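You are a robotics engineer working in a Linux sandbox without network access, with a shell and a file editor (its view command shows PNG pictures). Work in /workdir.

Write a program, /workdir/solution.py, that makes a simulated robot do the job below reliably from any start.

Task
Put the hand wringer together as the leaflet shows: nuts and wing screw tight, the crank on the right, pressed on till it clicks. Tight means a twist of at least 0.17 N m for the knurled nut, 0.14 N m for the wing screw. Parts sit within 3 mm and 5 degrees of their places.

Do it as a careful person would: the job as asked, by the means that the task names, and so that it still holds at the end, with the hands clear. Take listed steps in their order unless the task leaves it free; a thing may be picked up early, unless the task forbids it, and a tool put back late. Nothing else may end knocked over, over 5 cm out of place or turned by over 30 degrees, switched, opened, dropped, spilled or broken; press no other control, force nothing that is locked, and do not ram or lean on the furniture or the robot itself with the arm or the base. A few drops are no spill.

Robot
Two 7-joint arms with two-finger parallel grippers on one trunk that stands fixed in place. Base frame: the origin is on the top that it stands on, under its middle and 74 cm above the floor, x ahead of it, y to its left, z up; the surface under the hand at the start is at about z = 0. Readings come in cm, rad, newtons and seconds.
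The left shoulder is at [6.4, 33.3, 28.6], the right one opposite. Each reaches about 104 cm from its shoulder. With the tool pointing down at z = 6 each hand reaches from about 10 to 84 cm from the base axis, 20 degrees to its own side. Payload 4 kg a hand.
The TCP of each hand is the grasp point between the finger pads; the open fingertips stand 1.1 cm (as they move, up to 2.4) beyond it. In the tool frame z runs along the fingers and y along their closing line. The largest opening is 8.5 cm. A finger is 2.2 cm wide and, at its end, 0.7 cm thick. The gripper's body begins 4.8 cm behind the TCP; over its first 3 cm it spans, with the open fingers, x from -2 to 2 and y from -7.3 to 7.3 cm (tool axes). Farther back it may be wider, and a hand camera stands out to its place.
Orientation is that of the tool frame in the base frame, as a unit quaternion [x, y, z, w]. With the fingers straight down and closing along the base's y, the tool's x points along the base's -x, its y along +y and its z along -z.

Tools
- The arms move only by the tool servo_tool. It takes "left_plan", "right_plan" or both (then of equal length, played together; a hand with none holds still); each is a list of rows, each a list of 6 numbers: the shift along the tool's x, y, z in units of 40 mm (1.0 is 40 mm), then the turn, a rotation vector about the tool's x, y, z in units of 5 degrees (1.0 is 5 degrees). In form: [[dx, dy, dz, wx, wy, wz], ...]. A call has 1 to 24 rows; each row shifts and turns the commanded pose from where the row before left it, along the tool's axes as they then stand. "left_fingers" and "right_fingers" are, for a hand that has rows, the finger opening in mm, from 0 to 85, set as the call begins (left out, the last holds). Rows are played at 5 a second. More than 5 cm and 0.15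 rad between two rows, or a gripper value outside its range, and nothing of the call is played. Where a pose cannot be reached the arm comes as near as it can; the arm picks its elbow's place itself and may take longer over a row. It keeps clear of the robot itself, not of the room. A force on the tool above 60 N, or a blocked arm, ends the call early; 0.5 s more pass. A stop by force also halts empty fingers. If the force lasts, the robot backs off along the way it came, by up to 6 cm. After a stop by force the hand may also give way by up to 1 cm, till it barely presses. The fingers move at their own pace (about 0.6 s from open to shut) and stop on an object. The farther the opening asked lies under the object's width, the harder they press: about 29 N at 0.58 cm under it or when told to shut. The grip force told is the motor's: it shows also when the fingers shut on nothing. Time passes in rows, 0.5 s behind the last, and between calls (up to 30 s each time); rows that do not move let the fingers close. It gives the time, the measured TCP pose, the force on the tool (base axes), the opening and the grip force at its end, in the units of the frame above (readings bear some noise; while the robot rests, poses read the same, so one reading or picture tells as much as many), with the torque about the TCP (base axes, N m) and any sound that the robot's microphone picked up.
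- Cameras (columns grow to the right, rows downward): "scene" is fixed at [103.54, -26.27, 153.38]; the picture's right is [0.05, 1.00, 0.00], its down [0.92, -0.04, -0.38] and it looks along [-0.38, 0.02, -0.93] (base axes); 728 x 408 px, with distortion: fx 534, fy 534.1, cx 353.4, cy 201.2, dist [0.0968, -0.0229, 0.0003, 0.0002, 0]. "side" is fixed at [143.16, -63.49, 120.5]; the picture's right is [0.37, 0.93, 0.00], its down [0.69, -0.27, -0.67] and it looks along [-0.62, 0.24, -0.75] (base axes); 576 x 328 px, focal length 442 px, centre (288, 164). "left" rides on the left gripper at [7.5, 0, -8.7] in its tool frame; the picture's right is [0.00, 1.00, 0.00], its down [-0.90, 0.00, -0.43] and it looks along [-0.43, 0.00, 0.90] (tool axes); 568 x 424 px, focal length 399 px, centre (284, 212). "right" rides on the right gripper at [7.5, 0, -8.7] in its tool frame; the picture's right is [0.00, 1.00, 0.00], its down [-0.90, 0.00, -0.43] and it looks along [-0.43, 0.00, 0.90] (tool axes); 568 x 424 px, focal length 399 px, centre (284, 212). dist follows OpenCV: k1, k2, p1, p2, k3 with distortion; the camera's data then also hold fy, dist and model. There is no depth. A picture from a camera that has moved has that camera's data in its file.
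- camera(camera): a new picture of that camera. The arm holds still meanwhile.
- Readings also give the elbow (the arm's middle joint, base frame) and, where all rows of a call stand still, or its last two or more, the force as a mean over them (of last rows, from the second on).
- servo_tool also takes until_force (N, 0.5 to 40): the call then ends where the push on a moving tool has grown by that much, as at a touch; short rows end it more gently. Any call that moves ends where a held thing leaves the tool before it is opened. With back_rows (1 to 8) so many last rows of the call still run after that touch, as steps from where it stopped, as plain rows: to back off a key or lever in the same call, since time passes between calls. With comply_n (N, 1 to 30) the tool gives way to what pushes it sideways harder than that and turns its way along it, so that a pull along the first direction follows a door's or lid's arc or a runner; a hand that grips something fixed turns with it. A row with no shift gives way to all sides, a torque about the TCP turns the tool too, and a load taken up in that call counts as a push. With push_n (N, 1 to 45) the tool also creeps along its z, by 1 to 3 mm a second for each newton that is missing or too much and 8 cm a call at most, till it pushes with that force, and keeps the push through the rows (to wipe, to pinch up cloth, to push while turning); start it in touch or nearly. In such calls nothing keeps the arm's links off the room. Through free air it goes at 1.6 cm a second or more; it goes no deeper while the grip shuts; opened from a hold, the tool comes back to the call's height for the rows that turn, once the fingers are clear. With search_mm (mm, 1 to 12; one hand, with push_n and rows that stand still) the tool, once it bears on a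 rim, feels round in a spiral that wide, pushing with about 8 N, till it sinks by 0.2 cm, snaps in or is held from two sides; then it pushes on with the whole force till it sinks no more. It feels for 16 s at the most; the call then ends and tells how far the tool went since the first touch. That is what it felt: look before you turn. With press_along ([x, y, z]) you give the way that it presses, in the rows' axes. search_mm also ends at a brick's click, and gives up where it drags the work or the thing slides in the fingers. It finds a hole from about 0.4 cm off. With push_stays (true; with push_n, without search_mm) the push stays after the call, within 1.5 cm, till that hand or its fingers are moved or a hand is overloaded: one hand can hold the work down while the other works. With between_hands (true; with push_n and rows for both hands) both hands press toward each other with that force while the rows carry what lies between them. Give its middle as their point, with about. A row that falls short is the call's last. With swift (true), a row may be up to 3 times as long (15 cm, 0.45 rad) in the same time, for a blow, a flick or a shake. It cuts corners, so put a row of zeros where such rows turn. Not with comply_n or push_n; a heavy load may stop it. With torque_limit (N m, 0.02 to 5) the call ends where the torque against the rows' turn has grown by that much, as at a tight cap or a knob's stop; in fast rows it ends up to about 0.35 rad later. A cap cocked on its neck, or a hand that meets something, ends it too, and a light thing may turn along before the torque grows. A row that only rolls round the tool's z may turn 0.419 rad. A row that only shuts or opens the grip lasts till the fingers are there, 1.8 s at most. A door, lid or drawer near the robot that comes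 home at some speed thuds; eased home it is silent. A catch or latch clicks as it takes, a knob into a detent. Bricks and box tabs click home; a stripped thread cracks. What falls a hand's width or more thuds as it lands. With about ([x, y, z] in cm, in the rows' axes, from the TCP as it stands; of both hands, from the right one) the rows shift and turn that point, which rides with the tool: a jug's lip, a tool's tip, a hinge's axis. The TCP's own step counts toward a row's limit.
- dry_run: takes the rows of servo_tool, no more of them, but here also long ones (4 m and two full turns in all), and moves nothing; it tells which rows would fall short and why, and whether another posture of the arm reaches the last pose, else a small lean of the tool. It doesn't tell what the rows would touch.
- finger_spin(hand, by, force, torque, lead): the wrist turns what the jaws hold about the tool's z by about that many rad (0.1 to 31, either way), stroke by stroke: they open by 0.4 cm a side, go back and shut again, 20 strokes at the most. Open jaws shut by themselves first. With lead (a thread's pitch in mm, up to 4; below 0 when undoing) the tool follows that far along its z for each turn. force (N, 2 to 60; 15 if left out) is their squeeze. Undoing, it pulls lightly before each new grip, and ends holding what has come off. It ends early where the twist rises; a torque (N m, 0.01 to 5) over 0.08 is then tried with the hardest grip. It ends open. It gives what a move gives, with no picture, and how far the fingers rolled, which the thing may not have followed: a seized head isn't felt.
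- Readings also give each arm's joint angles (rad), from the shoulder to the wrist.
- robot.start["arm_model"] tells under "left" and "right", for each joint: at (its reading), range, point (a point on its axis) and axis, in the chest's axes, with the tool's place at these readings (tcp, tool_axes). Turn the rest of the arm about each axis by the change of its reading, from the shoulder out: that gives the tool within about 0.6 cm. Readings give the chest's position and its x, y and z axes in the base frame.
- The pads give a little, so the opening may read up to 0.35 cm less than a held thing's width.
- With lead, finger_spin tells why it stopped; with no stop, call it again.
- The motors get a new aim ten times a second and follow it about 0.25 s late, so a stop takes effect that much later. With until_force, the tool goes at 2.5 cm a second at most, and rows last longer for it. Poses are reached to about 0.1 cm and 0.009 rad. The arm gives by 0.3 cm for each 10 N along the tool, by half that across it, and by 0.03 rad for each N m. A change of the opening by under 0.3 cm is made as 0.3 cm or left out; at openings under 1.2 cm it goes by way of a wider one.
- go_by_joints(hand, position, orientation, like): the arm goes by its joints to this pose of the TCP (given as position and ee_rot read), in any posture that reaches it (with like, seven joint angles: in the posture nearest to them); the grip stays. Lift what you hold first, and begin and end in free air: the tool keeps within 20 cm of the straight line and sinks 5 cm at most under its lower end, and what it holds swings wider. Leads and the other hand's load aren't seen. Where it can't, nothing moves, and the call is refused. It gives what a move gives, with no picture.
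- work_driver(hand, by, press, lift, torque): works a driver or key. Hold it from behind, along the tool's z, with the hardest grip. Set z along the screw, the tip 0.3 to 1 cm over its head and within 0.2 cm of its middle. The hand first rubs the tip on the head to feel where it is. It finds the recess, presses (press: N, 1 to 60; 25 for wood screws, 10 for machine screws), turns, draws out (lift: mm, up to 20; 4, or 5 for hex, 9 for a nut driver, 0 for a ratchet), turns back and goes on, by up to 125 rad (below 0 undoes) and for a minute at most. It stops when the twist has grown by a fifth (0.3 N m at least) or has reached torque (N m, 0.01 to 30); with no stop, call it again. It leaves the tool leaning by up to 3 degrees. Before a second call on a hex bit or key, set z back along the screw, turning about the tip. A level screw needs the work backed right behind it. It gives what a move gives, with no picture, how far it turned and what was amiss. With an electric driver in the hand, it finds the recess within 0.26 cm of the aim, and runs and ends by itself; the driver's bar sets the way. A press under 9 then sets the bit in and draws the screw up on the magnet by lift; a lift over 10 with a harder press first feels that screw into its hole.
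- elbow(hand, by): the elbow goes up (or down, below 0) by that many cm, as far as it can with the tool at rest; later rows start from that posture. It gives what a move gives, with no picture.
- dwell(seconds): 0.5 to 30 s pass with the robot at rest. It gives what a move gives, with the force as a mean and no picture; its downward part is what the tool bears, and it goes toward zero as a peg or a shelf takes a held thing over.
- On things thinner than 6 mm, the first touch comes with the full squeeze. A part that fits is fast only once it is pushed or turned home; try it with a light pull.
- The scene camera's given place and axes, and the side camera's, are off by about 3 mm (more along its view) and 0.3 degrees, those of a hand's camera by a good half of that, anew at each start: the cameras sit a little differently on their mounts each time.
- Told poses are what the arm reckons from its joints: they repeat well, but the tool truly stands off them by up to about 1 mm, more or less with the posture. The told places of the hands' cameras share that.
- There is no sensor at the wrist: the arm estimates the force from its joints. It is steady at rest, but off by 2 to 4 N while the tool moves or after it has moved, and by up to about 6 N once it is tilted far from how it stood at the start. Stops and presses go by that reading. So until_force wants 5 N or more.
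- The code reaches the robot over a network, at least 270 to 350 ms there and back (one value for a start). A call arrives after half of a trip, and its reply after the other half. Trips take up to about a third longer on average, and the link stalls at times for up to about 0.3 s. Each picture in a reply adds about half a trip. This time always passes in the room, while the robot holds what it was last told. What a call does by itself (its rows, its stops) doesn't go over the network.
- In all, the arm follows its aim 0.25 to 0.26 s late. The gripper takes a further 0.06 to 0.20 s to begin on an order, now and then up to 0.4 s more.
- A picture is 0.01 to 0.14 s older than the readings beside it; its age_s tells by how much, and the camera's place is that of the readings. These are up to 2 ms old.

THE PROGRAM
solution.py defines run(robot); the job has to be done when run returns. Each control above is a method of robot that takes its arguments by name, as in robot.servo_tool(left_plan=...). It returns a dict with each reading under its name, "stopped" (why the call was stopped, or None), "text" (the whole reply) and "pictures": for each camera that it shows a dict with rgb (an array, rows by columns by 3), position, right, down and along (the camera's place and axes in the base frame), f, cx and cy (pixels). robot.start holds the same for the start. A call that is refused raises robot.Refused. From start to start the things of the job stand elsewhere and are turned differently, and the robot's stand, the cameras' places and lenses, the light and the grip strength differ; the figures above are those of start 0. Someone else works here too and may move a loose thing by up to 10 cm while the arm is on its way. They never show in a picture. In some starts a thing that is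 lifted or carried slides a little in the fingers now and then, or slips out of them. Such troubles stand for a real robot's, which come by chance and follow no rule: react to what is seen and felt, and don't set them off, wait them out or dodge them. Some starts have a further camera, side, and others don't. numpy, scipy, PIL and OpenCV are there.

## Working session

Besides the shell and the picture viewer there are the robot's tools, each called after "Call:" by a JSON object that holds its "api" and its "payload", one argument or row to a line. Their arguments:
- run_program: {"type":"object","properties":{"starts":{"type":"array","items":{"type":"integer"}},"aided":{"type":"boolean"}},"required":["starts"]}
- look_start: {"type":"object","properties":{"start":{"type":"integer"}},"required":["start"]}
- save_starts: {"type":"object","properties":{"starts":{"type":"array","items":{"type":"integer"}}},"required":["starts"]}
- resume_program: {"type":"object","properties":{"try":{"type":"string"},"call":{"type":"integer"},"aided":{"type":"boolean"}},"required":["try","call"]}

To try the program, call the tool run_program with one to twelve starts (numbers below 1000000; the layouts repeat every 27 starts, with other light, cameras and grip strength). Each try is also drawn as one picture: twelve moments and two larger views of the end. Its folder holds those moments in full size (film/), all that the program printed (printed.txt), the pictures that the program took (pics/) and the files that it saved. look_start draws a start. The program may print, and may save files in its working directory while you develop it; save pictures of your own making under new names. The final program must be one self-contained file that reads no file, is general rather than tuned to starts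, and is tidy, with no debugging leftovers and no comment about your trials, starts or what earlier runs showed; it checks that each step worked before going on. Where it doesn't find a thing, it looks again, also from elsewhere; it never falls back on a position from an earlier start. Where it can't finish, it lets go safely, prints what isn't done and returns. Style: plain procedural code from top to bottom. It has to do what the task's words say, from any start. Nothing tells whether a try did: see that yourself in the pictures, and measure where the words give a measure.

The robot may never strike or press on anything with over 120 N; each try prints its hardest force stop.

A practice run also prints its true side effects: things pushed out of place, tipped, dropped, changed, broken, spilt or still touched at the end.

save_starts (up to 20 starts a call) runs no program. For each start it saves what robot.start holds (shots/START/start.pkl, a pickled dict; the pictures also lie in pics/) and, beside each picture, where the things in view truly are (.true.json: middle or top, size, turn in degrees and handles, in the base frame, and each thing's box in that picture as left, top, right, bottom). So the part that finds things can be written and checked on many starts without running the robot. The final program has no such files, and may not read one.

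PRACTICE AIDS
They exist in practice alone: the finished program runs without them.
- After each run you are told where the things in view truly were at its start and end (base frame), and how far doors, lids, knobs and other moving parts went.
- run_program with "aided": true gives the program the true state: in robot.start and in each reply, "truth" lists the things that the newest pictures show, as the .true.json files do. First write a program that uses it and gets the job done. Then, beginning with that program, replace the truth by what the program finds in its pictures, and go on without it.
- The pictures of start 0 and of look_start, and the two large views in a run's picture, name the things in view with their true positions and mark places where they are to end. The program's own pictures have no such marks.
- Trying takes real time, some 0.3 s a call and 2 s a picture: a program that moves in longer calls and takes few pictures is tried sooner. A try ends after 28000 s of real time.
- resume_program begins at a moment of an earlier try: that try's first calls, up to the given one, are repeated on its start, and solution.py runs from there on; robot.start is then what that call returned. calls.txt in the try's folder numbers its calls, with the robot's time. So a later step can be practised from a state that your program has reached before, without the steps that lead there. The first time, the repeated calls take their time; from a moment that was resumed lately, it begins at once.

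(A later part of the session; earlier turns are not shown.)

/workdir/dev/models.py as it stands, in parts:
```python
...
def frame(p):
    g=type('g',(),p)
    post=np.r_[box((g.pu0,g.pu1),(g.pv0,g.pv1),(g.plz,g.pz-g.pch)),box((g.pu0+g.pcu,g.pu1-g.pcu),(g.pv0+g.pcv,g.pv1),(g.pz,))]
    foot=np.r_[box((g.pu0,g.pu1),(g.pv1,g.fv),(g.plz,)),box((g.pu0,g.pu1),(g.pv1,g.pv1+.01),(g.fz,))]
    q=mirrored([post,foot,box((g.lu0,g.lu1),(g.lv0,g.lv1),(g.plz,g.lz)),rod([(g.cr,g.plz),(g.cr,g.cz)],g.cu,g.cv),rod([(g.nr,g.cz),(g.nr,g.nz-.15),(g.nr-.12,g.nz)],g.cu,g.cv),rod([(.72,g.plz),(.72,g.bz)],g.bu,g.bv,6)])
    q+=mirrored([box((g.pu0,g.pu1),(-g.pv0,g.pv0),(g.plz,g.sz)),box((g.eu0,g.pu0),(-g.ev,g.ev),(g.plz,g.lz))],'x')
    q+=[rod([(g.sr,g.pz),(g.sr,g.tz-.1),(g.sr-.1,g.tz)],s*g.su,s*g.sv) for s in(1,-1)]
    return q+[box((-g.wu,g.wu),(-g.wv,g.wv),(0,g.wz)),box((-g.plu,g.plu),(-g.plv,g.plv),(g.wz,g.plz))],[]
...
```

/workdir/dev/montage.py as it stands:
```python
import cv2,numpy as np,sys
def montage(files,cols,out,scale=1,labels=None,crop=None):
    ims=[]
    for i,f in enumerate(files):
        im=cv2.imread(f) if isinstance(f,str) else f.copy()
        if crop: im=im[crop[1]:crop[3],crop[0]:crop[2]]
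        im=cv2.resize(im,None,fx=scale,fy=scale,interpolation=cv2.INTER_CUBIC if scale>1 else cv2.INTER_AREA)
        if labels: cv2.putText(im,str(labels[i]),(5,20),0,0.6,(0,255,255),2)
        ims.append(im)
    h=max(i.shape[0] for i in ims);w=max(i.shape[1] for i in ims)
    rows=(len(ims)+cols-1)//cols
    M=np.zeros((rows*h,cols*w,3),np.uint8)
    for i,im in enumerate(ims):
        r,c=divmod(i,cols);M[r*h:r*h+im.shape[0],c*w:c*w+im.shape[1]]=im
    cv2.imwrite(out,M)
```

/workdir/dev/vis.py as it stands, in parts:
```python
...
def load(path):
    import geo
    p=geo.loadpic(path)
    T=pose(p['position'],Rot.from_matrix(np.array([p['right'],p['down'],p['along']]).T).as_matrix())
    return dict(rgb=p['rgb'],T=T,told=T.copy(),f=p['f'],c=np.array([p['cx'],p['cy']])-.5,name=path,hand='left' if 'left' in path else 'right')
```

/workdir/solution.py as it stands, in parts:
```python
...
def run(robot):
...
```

```bash
mkdir -p /workdir/src; cd /workdir
cat > src/a_geometry.py <<'E'
"""Puts the hand wringer together as its leaflet shows.

Lengths are in cm and angles in degrees; a pose is a 4 x 4 matrix in the robot's base frame.
The wringer's own axes: x to its right (the crank's end), y to its back, z up from the table.
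"""
import itertools
from functools import lru_cache
from types import SimpleNamespace as Record

import cv2
import numpy as np
from scipy.spatial import ConvexHull
from scipy.spatial.transform import Rotation


class Stuck(Exception):
    """A step that cannot be done."""


# ---------------------------------------------------------------- poses

def unit(vectors):
    vectors = np.asarray(vectors, float)
    return vectors / (np.linalg.norm(vectors, axis=-1, keepdims=True) + 1e-12)


def pose(position=(0, 0, 0), rotation=np.eye(3)):
    T = np.eye(4)
    T[:3, :3], T[:3, 3] = rotation, position
    return T


def shift(x=0, y=0, z=0):
    return pose((x, y, z))


def turn(x=0, y=0, z=0):
    return pose(rotation=cv2.Rodrigues(np.radians([x, y, z]))[0])


def twist(step):
    """The pose made of a shift and a rotation vector; steps_of undoes it."""
    return shift(*step[:3]) @ turn(*step[3:])


def steps_of(T):
    return np.r_[T[:3, 3], Rotation.from_matrix(T[:3, :3]).as_rotvec(degrees=True)]


def inv(T):
    return pose(-T[:3, :3].T @ T[:3, 3], T[:3, :3].T)


def apply(T, points):
    return np.asarray(points, float) @ T[:3, :3].T + T[:3, 3]


def apart(A, B):
    """Distance and angle between two poses."""
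    step = steps_of(inv(A) @ B)
    return np.linalg.norm(step[:3]), np.linalg.norm(step[3:])


def bearing_of(vector):
    return np.degrees(np.arctan2(vector[1], vector[0]))


def aligned(axis):
    """The shortest turn that brings z onto the axis."""
    normal = np.cross((0, 0, 1), unit(axis))
    return turn(*unit(normal + (1e-9, 0, 0)) * np.degrees(np.arccos(np.clip(unit(axis)[2], -1, 1))))


DOWN = turn(x=180)


# ---------------------------------------------------------------- shapes: unions of convex solids

def box(xs, ys, zs):
    return np.array(list(itertools.product(xs, ys, zs)), float)


def rod(profile, x=0, y=0, sides=24):
    """An upright round solid from its (radius, height) pairs."""
    angles = (np.arange(sides) + .5) * 2 * np.pi / sides
    return np.concatenate([np.c_[x + r * np.cos(angles), y + r * np.sin(angles), np.full(sides, z)]
                           for r, z in profile])


def along_x(corners):
    return corners[:, [2, 0, 1]]


def mirrored(solids, axes='xy'):
    for axis in axes:
        solids = solids + [corners * np.where(np.arange(3) == 'xy'.index(axis), -1, 1) for corners in solids]
    return solids


def depth_in(planes, points):
    """How far the points lie outside a solid; below 0 inside."""
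    return (points @ planes[:, :3].T + planes[:, 3]).max(1)


def shape(solids, holes=(), spacing=.25):
    """The solids' planes, and points along their outer edges. holes are (x, y, z, radius) in upper faces."""
    planes, edges = [], []
    for corners in solids:
        hull = ConvexHull(corners)
        planes.append(np.unique(hull.equations.round(5), axis=0))
        normals = hull.equations[:, :3]
        for face, neighbours in enumerate(hull.neighbors):
            for k, other in enumerate(neighbours):
                if other > face and normals[face] @ normals[other] < .9995:
                    a, b = corners[np.delete(hull.simplices[face], k)]
                    count = max(1, round(np.linalg.norm(b - a) / spacing))
                    edges += [(a + (b - a) * (i + .5) / count, unit(b - a), normals[face], normals[other])
                              for i in range(count)]
    points, tangents, ones, others = np.array(edges).transpose(1, 0, 2)
    cosine = (ones * others).sum(1)
    outer = np.ones(len(points), bool)
    for one, other in ((ones, others), (others, ones)):
        onward = unit(one - cosine[:, None] * other)
        for probe in (points + .03 * onward - .004 * other, points + .03 * one):
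            for solid in planes:
                outer &= depth_in(solid, probe) > 0
    edges = list(np.array(edges)[outer])
    for x, y, z, radius in holes:
        edges += [(spoke * radius + (x, y, z), np.cross(spoke, (0, 0, 1)), (0, 0, 1), (0, 0, 1))
                  for spoke in rod([(1, 0)], sides=12)]
    points, tangents, ones, others = np.array(edges).transpose(1, 0, 2)
    cosine = (ones * others).sum(1)
    corners = np.concatenate(solids)
    low, high = corners.min(0), corners.max(0)
    inner = np.random.default_rng(0).uniform(low, high, (1500, 3))
    inner = inner[np.min([depth_in(solid, inner) for solid in planes], 0) < -.08][:80]
    return Record(planes=planes, bounds=np.array([(s.min(0), s.max(0)) for s in solids]), corners=corners,
                  middle=(low + high) / 2, radius=np.linalg.norm(high - low) / 2, low=low, high=high,
                  points=points, tangents=tangents, ones=ones, others=others, inner=inner,
                  sharp=(cosine < .8) | (cosine > .9999))


def gap(body, others, enough=2.):
    """The least distance between a (shape, pose) and several others, told up to enough."""
    least = enough
    for other in others:
        if np.linalg.norm(apply(body[1], body[0].middle) - apply(other[1], other[0].middle)) \
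                > body[0].radius + other[0].radius + least:
            continue
        for (one, A), (two, B) in ((body, other), (other, body)):
            points = apply(inv(B) @ A, one.points)
            points = points[((points > two.low - least) & (points < two.high + least)).all(1)]
            if len(points):
                close = ((points.max(0) > two.bounds[:, 0] - least) & (points.min(0) < two.bounds[:, 1] + least))
                for k in np.flatnonzero(close.all(1)):
                    least = min(least, depth_in(two.planes[k], points).min())
    return least


def hidden(points, eye, bodies):
    """Which points the bodies hide from the eye."""
    covered = np.zeros(len(points), bool)
    for form, T in bodies:
        starts, end = apply(inv(T), points), apply(inv(T), eye)
        lengths = np.linalg.norm(end - starts, axis=1)
        rays = (end - starts) / lengths[:, None]
        middles = form.bounds.mean(1) - end
        radii = np.linalg.norm(np.ptp(form.bounds, axis=1), axis=1) / 2
        near = (middles ** 2).sum(1) - (rays @ middles.T) ** 2 < radii ** 2
        for k in np.flatnonzero(near.any(0)):
            planes, some = form.planes[k], np.flatnonzero(near[:, k] & ~covered)
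            slope = rays[some] @ planes[:, :3].T
            cut = -(starts[some] @ planes[:, :3].T + planes[:, 3] + .01) / np.where(slope == 0, 1e-9, slope)
            enters = np.where(slope < 0, cut, .08).max(1, initial=.08)
            covered[some] = enters < np.minimum(np.where(slope >= 0, cut, np.inf).min(1), lengths[some])
    return covered


E
cat > src/b_parts.py <<'E'
# ---------------------------------------------------------------- the wringer and the robot, as shapes

POST_X, POST_TOP, STUD_Y, PIN_X, PIN_Y, PIN_TOP = 13., 20.47, 2.25, 7.5, 6.21, 11.52

FRAME = shape(
    [box((-15.95, 15.95), (-7.97, 7.97), (0, 4.25)), box((-15.15, 15.15), (-7.35, 7.35), (4.25, 5.4))]
    + mirrored([np.r_[box((12.03, 13.97), (1.32, 3.07), (5.4, 19.98)), box((12.03, 13.97), (1.58, 3.07), (POST_TOP,))],
                np.r_[box((12.03, 13.97), (3.07, 4.18), (5.4,)), box((12.03, 13.97), (3.07, 3.08), (8.84,))],
                box((3.04, 4.96), (3.07, 3.42), (5.4, 6.)),
                rod([(.59, 5.4), (.59, 10.14)], PIN_X, PIN_Y),
                rod([(.29, 10.14), (.29, 11.37), (.17, PIN_TOP)], PIN_X, PIN_Y, 12),
                rod([(.72, 5.4), (.72, 5.98)], 13.5, 5.8, 6)])
    + mirrored([box((12.03, 13.97), (-1.32, 1.32), (5.4, 7.86)), box((11.18, 12.03), (-1.18, 1.18), (5.4, 6.))], 'x')
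    + [rod([(.3, POST_TOP), (.3, 22.63), (.2, 22.73)], end * POST_X, end * STUD_Y, 12) for end in (1, -1)],
    spacing=.4)
LEAFLET = shape([apply(turn(x=60), box((-21, 21), (0, 29.7), (-.3, 0)))], spacing=1.)
PAN = shape([box((-11, 11), (-2.9, 2.9), (0, 1.6))])
BEARING = shape([box((-1.45, 1.45), (-1.24, 1.24), (0, 1.4))]
                + mirrored([np.r_[box((-1.45, 1.45), (.55, 1.24), (1.4,)), box((-1.45, 1.45), (.7, 1.24), (5.65,))]], 'y')
                + mirrored([box((1.07, 1.45), (1.24, 1.79), (0, 5.65))]), spacing=.2)
ROLLER_SOLIDS = [along_x(rod([(1.7, -11.36), (1.8, -11.26), (1.8, 11.26), (1.7, 11.36)], sides=32)),
                 along_x(rod([(.49, -14.75), (.49, 14.75)], sides=16))]
STUB_SOLIDS = [along_x(rod([(.73, 14.68), (.73, 15.)], sides=16)), along_x(rod([(.49, 15.), (.49, 16.73)], sides=16))]
SHORT_ROLLER, LONG_ROLLER = shape(ROLLER_SOLIDS, spacing=.4), shape(ROLLER_SOLIDS + STUB_SOLIDS, spacing=.4)
BLOCK = shape([box((-1.45, 1.45), (-1.24, 1.24), (0, 1.78)), rod([(.35, 1.78), (.35, 2.88), (.25, 3.)], sides=16)]
              + mirrored([box((1.07, 1.45), (1.24, 1.79), (0, 1.78))]), spacing=.2)
SPRING = shape([rod([(.84, 0), (.84, 2.2)])], spacing=.2)
BAR = shape([box((-14.47, 14.47), (-1.14, 1.14), (0, .9)), box((-11.9, 11.9), (-1.61, 1.61), (0, .9)),
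             rod([(.25, .9), (.25, 1.5)], sides=12)])
PAD = shape([rod([(1.17, 0), (1.17, 1.)])], spacing=.2)
TOP_BAR = shape([box((-9.55, 9.55), (-1.65, 1.65), (0, 1.15)), rod([(1.15, 1.15), (1.15, 2.)])]
                + mirrored([np.r_[box((9.55,), (-1.65, 1.65), (0, 1.15)), box((11.5, 14.52), (-3.09, 3.09), (0, 1.15))]], 'x'),
                [(0, 0, 2., .43), (POST_X, STUD_Y, 1.15, .34), (-POST_X, -STUD_Y, 1.15, .34)])
NUT = shape([rod([(.85, 0), (.85, .55)]), rod([(1.23, .55), (1.23, 1.6)])], [(0, 0, 1.6, .33)], spacing=.2)
WING_SCREW = shape([rod([(.86, 0), (.86, 2.3)]), box((-2.07, 2.07), (-.53, .53), (1.06, 2.25)),
                    rod([(.4, -2.5), (.4, 0)], sides=12)], spacing=.2)
HOLDER = shape([box((-1.18, 1.18), (-1.18, 1.18), (0, 3.15))])
BOARD = shape([box((-10, 10), (-2.6, 2.6), (0, 1.1))], [(PIN_X, 0, 1.1, .34), (-PIN_X, 0, 1.1, .34)])
CRANK = shape([along_x(rod([(.98, 0), (.98, 2.61)])), box((2., 2.58), (0, 7.55), (-.6, .6)),
               along_x(rod([(.76, 2.58), (.98, 5.), (.96, 7.25), (.7, 7.5)], 6.81))], spacing=.2)
CRADLE = shape([box((-10, 10), (-2.4, 2.4), (0, 1.6))], spacing=1.)

HANDS = ('right', 'left')
OPEN, UPPER_ARM, FOREARM, WRIST = 8.5, 42.1, 31.4, 31.
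CAMERA = pose((7.5, 0, -8.7), Rotation.from_matrix([[0, -.9026, -.4304], [1, 0, 0], [0, -.4304, .9026]]).as_matrix())
TRUNK = shape([rod([(4.6, 0), (4.6, 3), (3.4, 10)], sides=12), rod([(2.6, 10), (2.6, 90)], sides=12)], spacing=1.)
LIMB = shape([rod([(2.5, -4.6), (4.8, -2), (4.8, 14), (2.5, 16.6)], sides=10)], spacing=2.)


def tips_of(opening):
    """How far the fingertips stand beyond the TCP."""
    return np.sqrt(5.75 ** 2 - (opening / 2 - .57) ** 2) - 3.32


def finger(inner, outer, tip, half=1.1):
    angles = np.radians([0, 22.5, 45, 67.5, 90])
    outline = [(half, tip - 3.73)] + list(zip(half - .48 + .48 * np.cos(angles), tip - .48 + .48 * np.sin(angles)))
    return np.concatenate([box((-x, x), (inner, outer), (z,)) for x, z in outline])


@lru_cache(None)
def hand_shape(millimetres):
    """The gripper at this opening, with its camera and the wrist, in the tool frame."""
    y, tip = millimetres / 20, tips_of(millimetres / 10)
    pivot = tip - 4.43

    def link(half, *joints):
        return np.concatenate([along_x(rod([(.6, -half), (.6, half)], *joint, sides=8)) for joint in joints])

    return shape(mirrored([finger(y, y + .68, tip),
                           np.r_[box((-.8, .8), (y + .6,), (tip - .4,)), box((-.8, .8), (y + .6, y + 1.35), (tip - 1.6, pivot))],
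                           link(1.95, (y + .75, pivot), (1.27, -7.75)),
                           link(1.4, (y + .75, pivot), (y + 2.65, pivot - .4), (6.3, -6.2 - .62 * y), (3.1, -8.4))], 'y')
                 + [np.r_[box((-2, 2), (-2, 2), (-4.8,)), box((-2, 2), (-4.2, 4.2), (-7.8,))],
                    rod([(4.2, -7.8), (4.8, -14), (4.8, -36)], sides=12), box((-5.5, -3), (-2, 2), (-8.3, -12.2)),
                    box((3, 10), (-1.4, 1.4), (-9.4, -12)), box((8, 10), (-1.4, 1.4), (-8.2, -9.4)),
                    box((3.3, 8.2), (-4.7, 4.7), (-13.3, -17))], spacing=.5)


def hand_at(opening, T):
    return hand_shape(round(min(opening, OPEN) * 10)), T


def kind(form, colour, rest=0., turns=2):
    """rest: the height of its origin as it lies ready; turns: how often it looks the same in a turn (0: always)."""
    return Record(form=form, colour=colour, rest=shift(z=rest), turns=turns)


KINDS = {
    'frame': kind(FRAME, 'green'), 'leaflet': kind(LEAFLET, 'pale', turns=1),
    'drip pan': kind(PAN, 'pale'), 'bearing block': kind(BEARING, 'black'),
    'long roller': kind(LONG_ROLLER, 'pale', 2.2, 1), 'short roller': kind(SHORT_ROLLER, 'pale', 2.2),
    'pressure block': kind(BLOCK, 'red'), 'spring': kind(SPRING, 'blue', turns=0),
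    'pressure bar': kind(BAR, 'pale'), 'thrust pad': kind(PAD, 'orange', turns=0), 'top bar': kind(TOP_BAR, 'green'),
    'knurled nut': kind(NUT, 'brass', turns=0), 'wing screw': kind(WING_SCREW, 'black', 3.15),
    'feed board': kind(BOARD, 'wood'), 'crank': kind(CRANK, 'green', .98, 1),
}


E
python - <<'E'
import pickle,sys
sys.path.insert(0,'/workdir/dev')
P,objs,cal=pickle.load(open('/workdir/dev/geo.pkl','rb'))
for k,v in P.items(): print(k,{n:round(float(x),2) for n,x in v.items()})
E
```

```text
frame {'pu0': 12.04, 'pu1': 13.98, 'pv0': 1.32, 'pv1': 3.07, 'plz': 5.41, 'pz': 20.47, 'pch': 0.48, 'pcu': -0.0, 'pcv': 0.24, 'fv': 4.18, 'fz': 8.84, 'lu0': 3.06, 'lu1': 4.98, 'lv0': 3.07, 'lv1': 3.42, 'lz': 6.0, 'cr': 0.59, 'cz': 10.14, 'cu': 7.51, 'cv': 6.21, 'nr': 0.29, 'nz': 11.52, 'bz': 5.98, 'bu': 13.5, 'bv': 5.8, 'sz': 7.86, 'eu0': 11.18, 'ev': 1.18, 'sr': 0.3, 'tz': 22.73, 'su': 13.0, 'sv': 2.25, 'wu': 15.93, 'wv': 7.97, 'wz': 4.25, 'plu': 15.14, 'plv': 7.34}
bearing {'u': 1.45, 'u0': 1.07, 'v0': 1.23, 'v1': 1.78, 'h': 5.65, 'sz': 1.4, 's0': 0.54, 's1': 0.57}
block {'u': 1.46, 'u0': 1.06, 'v0': 1.25, 'v1': 1.79, 'h': 1.78, 'r': 0.35, 't': 3.0}
spring {'r': 0.84, 'h': 2.2}
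pad {'r': 1.16, 'h': 1.0}
nut {'r0': 0.82, 'z': 0.59, 'r': 1.22, 'h': 1.6, 'b': 0.33}
crank {'r': 0.98, 'l': 2.61, 'a0': 2.0, 'a1': 2.58, 'al': 7.55, 'aw': 0.6, 'arm': 6.81, 'h0': 0.76, 'h1': 0.96, 'h2': 0.98, 'hm': 4.61, 'hl': 7.5}
wing {'r': 0.86, 'h': 2.38, 't': 0.53, 'w': 2.07, 'z0': 1.06, 'z1': 2.25}
holder {'a': 1.18, 'h': 3.15}
long {'r': 1.81, 'l': 11.36, 's': 0.49, 'e0': 14.72, 'e1': 16.73, 'cr': 0.73, 'c0': 14.68, 'c1': 15.0}
short {'r': 1.8, 'l': 11.35, 's': 0.49, 'e0': 14.76, 'e1': 14.75}
board {'l': 10.05, 'w': 2.6, 'h': 1.1, 'u': 7.56, 'r': 0.33}
topbar {'u0': 9.55, 'u1': 11.56, 'l': 14.54, 'w0': 1.6, 'w1': 3.09, 'h': 1.1, 'r': 1.17, 't': 2.0, 'b': 0.41, 'su': 13.01, 'sv': 2.24, 'sr': 0.34}
bar {'l': 14.47, 'w0': 1.14, 'w1': 1.61, 'u': 11.9, 'h': 0.85, 'r': 0.22, 't': 0.92}
pan {'l': 11.0, 'w': 2.9, 'h': 1.6, 'f': 0.2, 't': 0.2}
fingers {'x': 1.23, 'y': 4.35, 't': 0.48, 'z0': -2.59, 'z1': 1.4}
```

```bash
cd /workdir; cat > src/c_seeing.py <<'E'
# ---------------------------------------------------------------- finding shapes in pictures

# hue from and to (degrees), least and most saturation, least and most brightness (the table's is 1)
COLOURS = {'green': (95, 175, .2, 1, .1, 2), 'red': (345, 374, .4, 1, .15, 2), 'blue': (195, 240, .2, 1, .1, 2),
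           'orange': (14, 37, .5, 1, .25, 2), 'brass': (30, 62, .42, 1, .15, 2), 'wood': (22, 56, .17, .75, .4, 2),
           'black': (0, 360, 0, 1, 0, .5), 'pale': (0, 360, 0, .22, .45, 9)}


def view_of(shot, bodies):
    """A picture without its distortion, its camera, and the bodies of the robot that stand in it."""
    rgb, focal, centre = shot['rgb'], shot['f'], np.array([shot['cx'], shot['cy']]) - .5
    if 'dist' in shot:
        lens = np.array([[focal, 0, centre[0]], [0, shot.get('fy', focal), centre[1]], [0, 0, 1]])
        rgb = cv2.undistort(rgb, lens, np.array(shot['dist']), None, np.c_[lens[:, 0], (0, focal, 0), lens[:, 2]])
    image = cv2.GaussianBlur(rgb.astype(np.float32), (0, 0), .7)
    pixels = image[::3, ::3].reshape(-1, 3)
    grey = pixels[(np.ptp(pixels, axis=1) < .25 * pixels.max(1)) & (pixels.max(1) > 70)]
    white = np.median(grey, 0) if len(grey) > 200 else np.full(3, 180.)
    change = np.hypot(*[np.linalg.norm(np.gradient(image, axis=axis), axis=2) for axis in (0, 1)])
    axes = Rotation.from_matrix(np.array([shot['right'], shot['down'], shot['along']]).T).as_matrix()
    return Record(image=image, hsv=cv2.cvtColor(image / np.float32(white), cv2.COLOR_RGB2HSV), focal=focal,
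                  centre=centre, T=pose(shot['position'], axes), bodies=bodies,
                  grain=max(2., 2.5 * np.median(change[image.min(2) < 245])))


def project(view, points):
    seen = apply(inv(view.T), points)
    return seen[:, :2] / np.maximum(seen[:, 2:], .1) * view.focal + view.centre


def on_level(view, pixels, z):
    rays = np.c_[(pixels - view.centre) / view.focal, np.ones(len(pixels))] @ view.T[:3, :3].T
    return view.T[:3, 3] + rays * (z - view.T[2, 3]) / np.minimum(rays[:, 2:], -.05)


def in_sight(view, points, others=()):
    pixels = project(view, points)
    seen = ((pixels > 4) & (pixels < np.array(view.image.shape[1::-1]) - 5)).all(1)
    seen[seen] = ~hidden(points[seen], view.T[:3, 3], view.bodies + list(others))
    return seen


def coloured(view, colour, pixels):
    first, last, *limits = COLOURS[colour]
    columns, rows = np.round(pixels).astype(int).T
    hue, saturation, value = view.hsv[rows, columns].T
    return (((hue - first) % 360 <= last - first) & (saturation >= limits[0]) & (saturation <= limits[1])
            & (value >= limits[2]) & (value <= limits[3]))


def facing(form, eye):
    """The edge points that make an outline or a sharp edge toward the eye."""
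    one, other = ((eye - form.points) * form.ones).sum(1), ((eye - form.points) * form.others).sum(1)
    return np.flatnonzero((one * other < 0) | (form.sharp & (one > 0) & (other > 0)))


def outline(view, form, T, others):
    some = facing(form, apply(inv(T), view.T[:3, 3]))
    return some[in_sight(view, apply(T, form.points[some]), [(form, T)] + list(others))]


def nearest_edges(view, form, T, some, reach):
    """For each edge point: the way across its edge in the picture, how far off an edge shows, and how clearly."""
    pixels = project(view, apply(T, form.points[some]))
    along = unit(project(view, apply(T, form.points[some] + .01 * form.tangents[some])) - pixels)
    across = np.c_[along[:, 1], -along[:, 0]]
    steps = np.arange(-np.ceil(reach) - 1, np.ceil(reach) + 1.1, .5)
    lines = [cv2.remap(view.image, np.float32((pixels + side * along)[:, None] + steps[:, None] * across[:, None]),
                       None, cv2.INTER_LINEAR, borderMode=cv2.BORDER_REPLICATE) for side in (-1.5, 0, 1.5)]
    change = np.linalg.norm(sum(lines)[:, 2:] - sum(lines)[:, :-2], axis=2) / 3
    askew = np.linalg.norm(lines[2] - lines[0], axis=2)[:, 2:-2] / 3
    before, peak, after, steps = change[:, :-2], change[:, 1:-1], change[:, 2:], steps[2:-2]
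    clear = np.where((peak > before) & (peak >= after) & (peak > view.grain) & (askew < .6 * peak), peak, 0)
    best = np.arange(len(some)), (clear / (clear + 12) * np.exp(-.5 * (steps / reach) ** 2)).argmax(1)
    offsets = steps[best[1]] + .25 * (before - after)[best] / np.minimum((before + after - 2 * peak)[best], -1e-6)
    return across, np.where(clear[best] > 0, offsets, 0), clear[best] / (clear[best] + 8)


def pixels_per_cm(view, form, T):
    return view.focal / np.linalg.norm(apply(T, form.middle) - view.T[:3, 3])


def fit(form, T, views, slack, others=(), reach=.5, pivot=None):
    """Moves a shape onto its edges in the views. slack: how far it may be off along and about the pivot's axes."""
    pivot = T if pivot is None else pivot
    stiffness, step = np.diag(1 / np.maximum(slack, 1e-3) ** 2), np.zeros(6)

    def placed(change):
        return pivot @ twist(change) @ inv(pivot) @ T

    for stage, share in enumerate((1, .7, .45, .25, .12, 0)):
        if stage % 3 == 0:
            outlines = [(view, outline(view, form, placed(step), others)) for view in views]
        rows = []
        for view, some in outlines:
            if len(some) > 3:
                span = max(1.5, share * reach * pixels_per_cm(view, form, T))
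                across, offsets, weights = nearest_edges(view, form, placed(step), some, span)
                at = np.array([(project(view, apply(placed(step + nudge), form.points[some])) * across).sum(1)
                               for nudge in np.r_[np.zeros((1, 6)), np.eye(6) * .01]])
                rows.append(np.c_[(at[1:] - at[0]).T / .01, offsets, weights, np.full(len(some), span)])
        if not rows:
            break
        slopes, (offsets, weights, spans) = np.concatenate(rows)[:, :6], np.concatenate(rows)[:, 6:].T
        change = np.zeros(6)
        for width in (1, .5, .3):
            trusted = slopes.T * (weights ** 2 / (1 + ((offsets - slopes @ change) / (width * spans)) ** 2))
            change = np.linalg.solve(trusted @ slopes + stiffness, trusted @ offsets - stiffness @ step)
        step = step + change
    return placed(step)


def support(form, T, views, others=(), colour=None):
    """How well the views bear a shape out, from 0 to 1, and how much of its outline they have in sight."""
    found, tinted, in_view = [], [], 0.
    for view in views:
        some = outline(view, form, T, others)
        if len(some) > 3:
            span = 1 + .03 * pixels_per_cm(view, form, T)
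            _, offsets, weights = nearest_edges(view, form, T, some, span)
            found += list((weights > 0) & (np.abs(offsets) < span))
            in_view = max(in_view, len(some) / len(facing(form, apply(inv(T), view.T[:3, 3]))))
            if colour:
                points = apply(T, form.inner)
                tinted += list(coloured(view, colour, project(view, points[in_sight(view, points, others)])))
    if not found:
        return 0., 0.
    return np.mean(found) * (min(1., np.mean(tinted) / .75) if len(tinted) > 5 else 1.), in_view


def edge_pixels(view):
    """The edges of a picture: pixels, and the way they run."""
    slopes = [np.int16(cv2.Sobel(view.image, cv2.CV_32F, *order)) for order in ((1, 0), (0, 1))]
    rows, columns = np.nonzero(cv2.Canny(*slopes, 5 * view.grain, 8 * view.grain, L2gradient=True))
    dx, dy = (slope[rows, columns].astype(float) for slope in slopes)
    channel = np.arange(len(rows)), (dx ** 2 + dy ** 2).argmax(1)
    return np.c_[columns, rows].astype(float), unit(np.c_[-dy[channel], dx[channel]])


def candidates(sort, rest, views, centre, span, others, count):
    """The likeliest poses of a shape that rests so, within span of the centre, by its level edges and its colour."""
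    form = sort.form
    cell = float(np.clip(form.radius / 20, .16, .35))
    some = facing(form, apply(inv(rest), (0, 0, 1000)))
    some = some[~hidden(form.points[some], apply(inv(rest), (0, 0, 1000)), [(form, np.eye(4))])]
    tangents = form.tangents[some] @ rest[:3, :3].T
    level = np.random.default_rng(0).permutation(np.flatnonzero(np.abs(tangents[:, 2]) < .3))[:90]
    edges, ways = apply(rest, form.points[some][level]), bearing_of(tangents[level].T)
    inner = apply(rest, form.inner[:0 if sort.colour == 'pale' else 24])
    points = np.r_[edges, inner]
    heights = np.r_[np.round(edges[:, 2] * 2) / 2, np.round(inner[:, 2] / 1.5) * 1.5]
    border = int(np.linalg.norm(points[:, :2], axis=1).max() / cell) + 2
    inside = 2 * int(span / cell) + 1
    size, corner = inside + 2 * border, np.array(centre[:2]) - (inside // 2 + border) * cell
    grid = corner + cell * np.indices((size, size)).reshape(2, -1).T
    coarse = corner + 4 * cell * (np.indices((size // 4 + 1,) * 2).reshape(2, -1).T + .5)
    maps = {}
    for z in set(heights):
        hits, looks = np.zeros((13, size, size), np.uint8), np.zeros((size, size), np.uint8)
        for view in views:
            seen = in_sight(view, np.c_[coarse, np.full(len(coarse), z)], others).reshape(size // 4 + 1, -1)
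            seen = seen.repeat(4, 0).repeat(4, 1)[:size, :size]
            looks += seen
            if z in heights[:len(edges)]:
                if not hasattr(view, 'edges'):
                    view.edges = edge_pixels(view)
                spots = on_level(view, view.edges[0], z)
                runs = bearing_of((on_level(view, view.edges[0] + view.edges[1], z) - spots).T) / 15
                i, j = np.round((spots[:, :2] - corner) / cell).astype(int).T
                keep = (i >= 0) & (j >= 0) & (i < size) & (j < size)
                marks = np.zeros((12, size, size), np.uint8)
                for side in (-.5, .5):
                    marks[np.round(runs[keep] + side).astype(int) % 12, i[keep], j[keep]] = 1
                hits[:12] += np.array([cv2.dilate(mark, np.ones((3, 3))) for mark in marks]) * seen
            if z in heights[len(edges):]:
                pixels = project(view, np.c_[grid[seen.ravel()], np.full(seen.sum(), z)])
                hits[12][seen] += coloured(view, sort.colour, np.clip(pixels, 0, np.array(view.image.shape[1::-1]) - 1))
        maps[z] = np.uint8((hits + np.float32(.1)) / (looks + np.float32(.3)) * 40)
    turns = sort.turns if rest[2, 2] > .99 else 1
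    yaws = np.arange(0, 360 / turns, np.degrees(1.5 / (border - 2))) if turns else [0.]
    best, best_yaw = np.zeros((inside, inside), np.uint16), np.zeros((inside, inside))
    for yaw in yaws:
        score = np.zeros((inside, inside), np.uint16)
        layers = np.r_[np.round((ways + yaw) / 15).astype(int) % 12, np.full(len(inner), 12)]
        cells = np.round(apply(turn(z=yaw), points)[:, :2] / cell).astype(int) + border
        for (i, j), z, layer in zip(cells, heights, layers):
            score += maps[z][layer, i:i + inside, j:j + inside] * np.uint8(3 if layer == 12 else 1)
        best_yaw[score > best] = yaw
        best = np.maximum(best, score)
    poses = []
    for _ in range(count):
        i, j = np.unravel_index(best.argmax(), best.shape)
        poses.append(shift(*(corner + cell * (np.array([i, j]) + border))) @ turn(z=best_yaw[i, j]) @ rest)
        clear = int(min(1.5, form.radius) / cell)
        best[max(0, i - clear):i + clear + 1, max(0, j - clear):j + clear + 1] = 0
    return poses


ON_TABLE = (1, 1, .05, .2, .2, 15)


def settled(sort, T, views, others, reach=.5, slack=ON_TABLE):
    """A resting shape fitted to the views: its support, how much of it is in sight, and its pose."""
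    T = fit(sort.form, T, views, slack, others, reach, pose(apply(T, sort.form.middle)))
    return *support(sort.form, T, views, others, sort.colour), T


E
cat > dev/build.sh <<'E'
#!/bin/bash
cd /workdir
cat src/[a-z]_*.py > dev/w.py
if [ "$1" = final ]; then cp dev/w.py solution.py; else cat dev/w.py dev/hook.py ${1:+dev/$1.py} > solution.py; fi
E
chmod +x dev/build.sh; touch dev/hook.py; dev/build.sh
cat > dev/dv.py <<'E'
import sys; sys.path.insert(0,'/workdir/dev')
import numpy as np, cv2, pickle, glob, time, os
from montage import montage
np.set_printoptions(precision=2,suppress=True,linewidth=190)
def overlay(w,view,items,scale=2,others=(),labels=None):
    im=cv2.resize(np.clip(view.image[:,:,::-1],0,255).astype(np.uint8),None,fx=scale,fy=scale,interpolation=cv2.INTER_CUBIC)
    for k,(sh,T) in enumerate(items):
        idx=w.outline(view,sh,T,[o for o in list(items)+list(others) if o[1] is not T])
        uv=w.project(view,w.apply(T,sh.points[idx]))
        for u in uv:
            cv2.circle(im,tuple(((u+.5)*scale*8-4).astype(int)),7,(255,0,255),-1,cv2.LINE_AA,3)
        if labels and len(uv): cv2.putText(im,labels[k],tuple((uv.mean(0)*scale).astype(int)),0,.45,(255,0,0),1)
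    return im
def fmt(T):
    from scipy.spatial.transform import Rotation as R
    return f"{T[:3,3]} {R.from_matrix(T[:3,:3]).as_euler('xyz',degrees=True)}"
E
cat > dev/t1.py <<'E'
from dv import *
import w
from w import *
ims=[]
for s in range(27):
    d=pickle.load(open(f'/workdir/shots/{s}/start.pkl','rb'))
    bodies=[hand_at(8.5,pose(d[h+'_position'],Rotation.from_quat(d[h+'_ee_rot']).as_matrix())) for h in HANDS]
    v=view_of(d['pictures']['scene'],bodies);items=[]
    for name in('frame','leaflet'):
        t=time.time();k=KINDS[name]
        c=candidates(k,k.rest,[v],(45,-25),60,[],8);t1=time.time()-t
        r=[settled(k,T,[v],[],1.2) for T in c];i=max(range(len(r)),key=lambda i:r[i][0])
        print(s,name,round(v.grain,1),i,np.array(sorted([x[0] for x in r])[::-1][:4]),round(r[i][1],2),fmt(r[i][2]),round(t1,1),round(time.time()-t,1))
        items.append((k.form,r[i][2]))
    ims.append(overlay(w,v,items,1))
montage(ims[:12],3,'/workdir/v/a.png',.9)
E
cd dev; time python t1.py
```

```text
0 frame 5.8 0 [0.68 0.45 0.39 0.36] 0.93 [ 39.68 -30.73  -0.01] [  0.21  -0.08 135.32] 0.5 0.7
0 leaflet 5.8 0 [0.99 0.77 0.71 0.64] 1.0 [ 54.76 -66.21   0.07] [ -0.33  -0.07 140.67] 0.5 0.6
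1 frame 5.7 0 [0.71 0.65 0.44 0.42] 0.91 [ 39.8  -31.51   0.01] [  0.27  -0.09 134.99] 0.4 0.7
1 leaflet 5.7 0 [0.78 0.48 0.47 0.44] 1.0 [ 52.67 -64.12   0.09] [ -0.35   0.13 135.85] 0.6 0.6
2 frame 7.4 0 [0.62 0.61 0.39 0.32] 0.96 [ 40.29 -30.93  -0.02] [ -0.29  -0.01 134.66] 0.5 0.8
2 leaflet 7.4 1 [0.24 0.22 0.12 0.12] 1.0 [102.7  -83.42   0.09] [-0.65 -0.   77.72] 0.5 0.6
3 frame 7.0 0 [0.67 0.51 0.42 0.31] 0.9 [ 39.02 -31.6    0.  ] [  0.34   0.03 134.72] 0.4 0.7
3 leaflet 7.0 0 [0.99 0.16 0.16 0.  ] 1.0 [ 51.96 -62.69   0.1 ] [ -0.43   0.21 133.85] 0.6 0.6
4 frame 5.2 0 [0.66 0.58 0.42 0.4 ] 0.93 [ 39.81 -31.2   -0.  ] [  0.05   0.01 135.24] 0.4 0.7
4 leaflet 5.2 1 [0.69 0.57 0.07 0.07] 0.85 [ 47.09 -72.65   0.05] [ -0.25  -0.01 131.04] 0.5 0.6
5 frame 7.4 0 [0.56 0.36 0.3  0.29] 0.84 [ 40.08 -31.53   0.  ] [  0.03   0.07 134.49] 0.5 0.8
5 leaflet 7.4 3 [0.88 0.72 0.65 0.56] 0.72 [ 49.77 -67.32   0.04] [ -0.23   0.03 137.28] 0.6 0.6
6 frame 4.9 0 [0.72 0.47 0.39 0.39] 0.89 [ 40.36 -30.81  -0.  ] [  0.18   0.17 134.71] 0.4 0.7
6 leaflet 4.9 6 [0.61 0.42 0.42 0.41] 0.96 [ 49.18 -71.17   0.07] [ -0.25   0.05 150.76] 0.5 0.6
7 frame 6.4 0 [0.71 0.71 0.46 0.4 ] 0.92 [ 40.34 -31.2   -0.02] [  0.09   0.14 135.19] 0.4 0.7
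7 leaflet 6.4 0 [0.93 0.56 0.53 0.47] 1.0 [ 53.92 -76.54   0.09] [ -0.34   0.19 127.09] 0.6 0.6
8 frame 6.0 0 [0.72 0.65 0.5  0.48] 0.9 [ 39.24 -30.74  -0.01] [  0.16  -0.09 135.04] 0.4 0.7
8 leaflet 6.0 2 [0.4  0.39 0.38 0.25] 1.0 [ 66.44 -16.13  -0.02] [  0.14   0.02 136.86] 0.5 0.6
9 frame 5.2 0 [0.61 0.47 0.33 0.32] 0.91 [ 40.01 -30.69  -0.03] [ -0.09   0.   135.1 ] 0.4 0.7
9 leaflet 5.2 7 [0.1  0.08 0.08 0.07] 1.0 [ 85.87 -15.33   0.03] [ -0.18   0.06 134.97] 0.5 0.6
10 frame 6.7 0 [0.72 0.38 0.33 0.32] 0.92 [ 40.67 -30.31   0.  ] [  0.17  -0.13 135.19] 0.4 0.7
10 leaflet 6.7 0 [0.84 0.54 0.51 0.5 ] 1.0 [ 58.66 -75.41   0.09] [ -0.35   0.25 124.26] 0.5 0.6
11 frame 6.4 0 [0.57 0.28 0.26 0.25] 0.97 [ 39.62 -30.95   0.01] [  0.01  -0.11 135.32] 0.4 0.7
11 leaflet 6.4 2 [0.77 0.72 0.   0.  ] 1.0 [ 92.36 -84.34  -0.1 ] [ 0.73 -0.   45.2 ] 0.5 0.6
12 frame 6.7 0 [0.68 0.51 0.34 0.32] 0.92 [ 39.76 -30.54   0.01] [  0.3   -0.09 134.83] 0.4 0.7
12 leaflet 6.7 0 [0.88 0.49 0.49 0.48] 1.0 [ 55.54 -73.61   0.09] [ -0.35   0.21 125.62] 0.6 0.6
13 frame 6.4 0 [0.62 0.61 0.59 0.41] 0.91 [ 39.45 -31.66   0.02] [  0.26   0.01 135.06] 0.5 0.7
13 leaflet 6.4 4 [0.71 0.62 0.62 0.51] 1.0 [ 96.48 -80.96   0.14] [-1.05 -0.01 45.56] 0.6 0.6
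14 frame 5.7 0 [0.73 0.7  0.44 0.4 ] 0.91 [ 39.55 -31.04   0.01] [  0.32  -0.02 135.14] 0.5 0.7
14 leaflet 5.7 1 [0.54 0.52 0.47 0.47] 1.0 [ 74.93 -39.51  -0.03] [  0.25   0.   -44.74] 0.5 0.6
15 frame 6.4 0 [0.67 0.61 0.52 0.43] 0.89 [ 40.18 -30.9    0.01] [  0.17   0.02 134.99] 0.4 0.7
15 leaflet 6.4 0 [0. 0. 0. 0.] 1.0 [44.29  5.86 -0.  ] [  0.02  -0.   -44.88] 0.5 0.6
16 frame 6.2 0 [0.66 0.4  0.39 0.35] 0.92 [ 39.6  -30.59  -0.01] [  0.2   -0.12 134.98] 0.4 0.7
16 leaflet 6.2 4 [0.94 0.67 0.6  0.  ] 0.96 [ 51.45 -72.45   0.09] [ -0.37   0.05 147.1 ] 0.5 0.6
17 frame 6.6 0 [0.66 0.47 0.38 0.29] 0.89 [ 39.61 -30.73  -0.01] [  0.25   0.02 135.  ] 0.4 0.7
17 leaflet 6.6 2 [0.5  0.49 0.49 0.48] 1.0 [ 83.13 -82.68   0.04] [-0.34  0.   37.65] 0.5 0.6
18 frame 6.4 0 [0.72 0.47 0.39 0.38] 0.92 [ 39.52 -31.16   0.02] [  0.25  -0.18 135.06] 0.4 0.7
18 leaflet 6.4 0 [0.66 0.62 0.55 0.49] 1.0 [ 46.57 -75.42   0.09] [ -0.36   0.12 141.46] 0.5 0.6
19 frame 6.6 0 [0.65 0.35 0.32 0.29] 0.96 [ 39.67 -31.26   0.  ] [ -0.14   0.01 135.37] 0.4 0.7
19 leaflet 6.6 3 [0.57 0.57 0.57 0.57] 1.0 [  3.4  -69.34  -0.02] [  0.1  -0.  135.2] 0.5 0.6
20 frame 6.6 0 [0.63 0.37 0.29 0.28] 0.96 [ 39.38 -31.53   0.  ] [ -0.02   0.13 134.9 ] 0.4 0.7
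20 leaflet 6.6 0 [0.98 0.77 0.53 0.51] 1.0 [ 92.42 -84.86  -0.  ] [ 0.    0.   45.04] 0.5 0.6
21 frame 4.9 0 [0.74 0.53 0.46 0.37] 0.92 [ 40.56 -31.01  -0.  ] [  0.23   0.1  134.94] 0.4 0.7
21 leaflet 4.9 0 [0.85 0.57 0.55 0.55] 1.0 [ 59.64 -66.71   0.1 ] [ -0.44   0.23 133.03] 0.5 0.6
22 frame 6.2 0 [0.64 0.42 0.4  0.33] 0.97 [ 39.3  -30.79  -0.02] [ -0.13  -0.05 134.89] 0.4 0.7
22 leaflet 6.2 0 [0.98 0.75 0.65 0.64] 0.71 [ 52.14 -74.54   0.04] [ -0.28  -0.04 120.96] 0.5 0.6
23 frame 5.1 0 [0.68 0.41 0.34 0.33] 0.92 [ 40.3  -31.42   0.  ] [  0.42   0.05 135.31] 0.4 0.7
23 leaflet 5.1 0 [0.79 0.79 0.65 0.63] 1.0 [ 26.37 -80.94  -0.  ] [  0.01   0.11 -59.44] 0.5 0.6
24 frame 5.1 0 [0.73 0.49 0.35 0.32] 0.92 [ 39.29 -31.33   0.02] [  0.44  -0.04 135.  ] 0.4 0.7
24 leaflet 5.1 3 [0.42 0.42 0.41 0.  ] 1.0 [ 67.79 -18.74  -0.05] [  0.3    0.01 134.9 ] 0.5 0.6
25 frame 5.2 0 [0.69 0.59 0.44 0.4 ] 0.94 [ 39.66 -30.82  -0.02] [ -0.03  -0.02 135.42] 0.4 0.7
25 leaflet 5.2 0 [0.99 0.74 0.1  0.1 ] 1.0 [ 40.07 -66.52   0.09] [ -0.38   0.01 149.3 ] 0.5 0.6
26 frame 7.3 0 [0.57 0.4  0.33 0.33] 0.96 [ 39.51 -31.2   -0.01] [ -0.08  -0.05 135.15] 0.4 0.7
26 leaflet 7.3 2 [0.75 0.74 0.5  0.45] 0.91 [ 51.54 -74.16   0.02] [ -0.09   0.06 115.11] 0.5 0.6
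real	0m37.263s
user	0m43.023s
sys	0m0.675s
```

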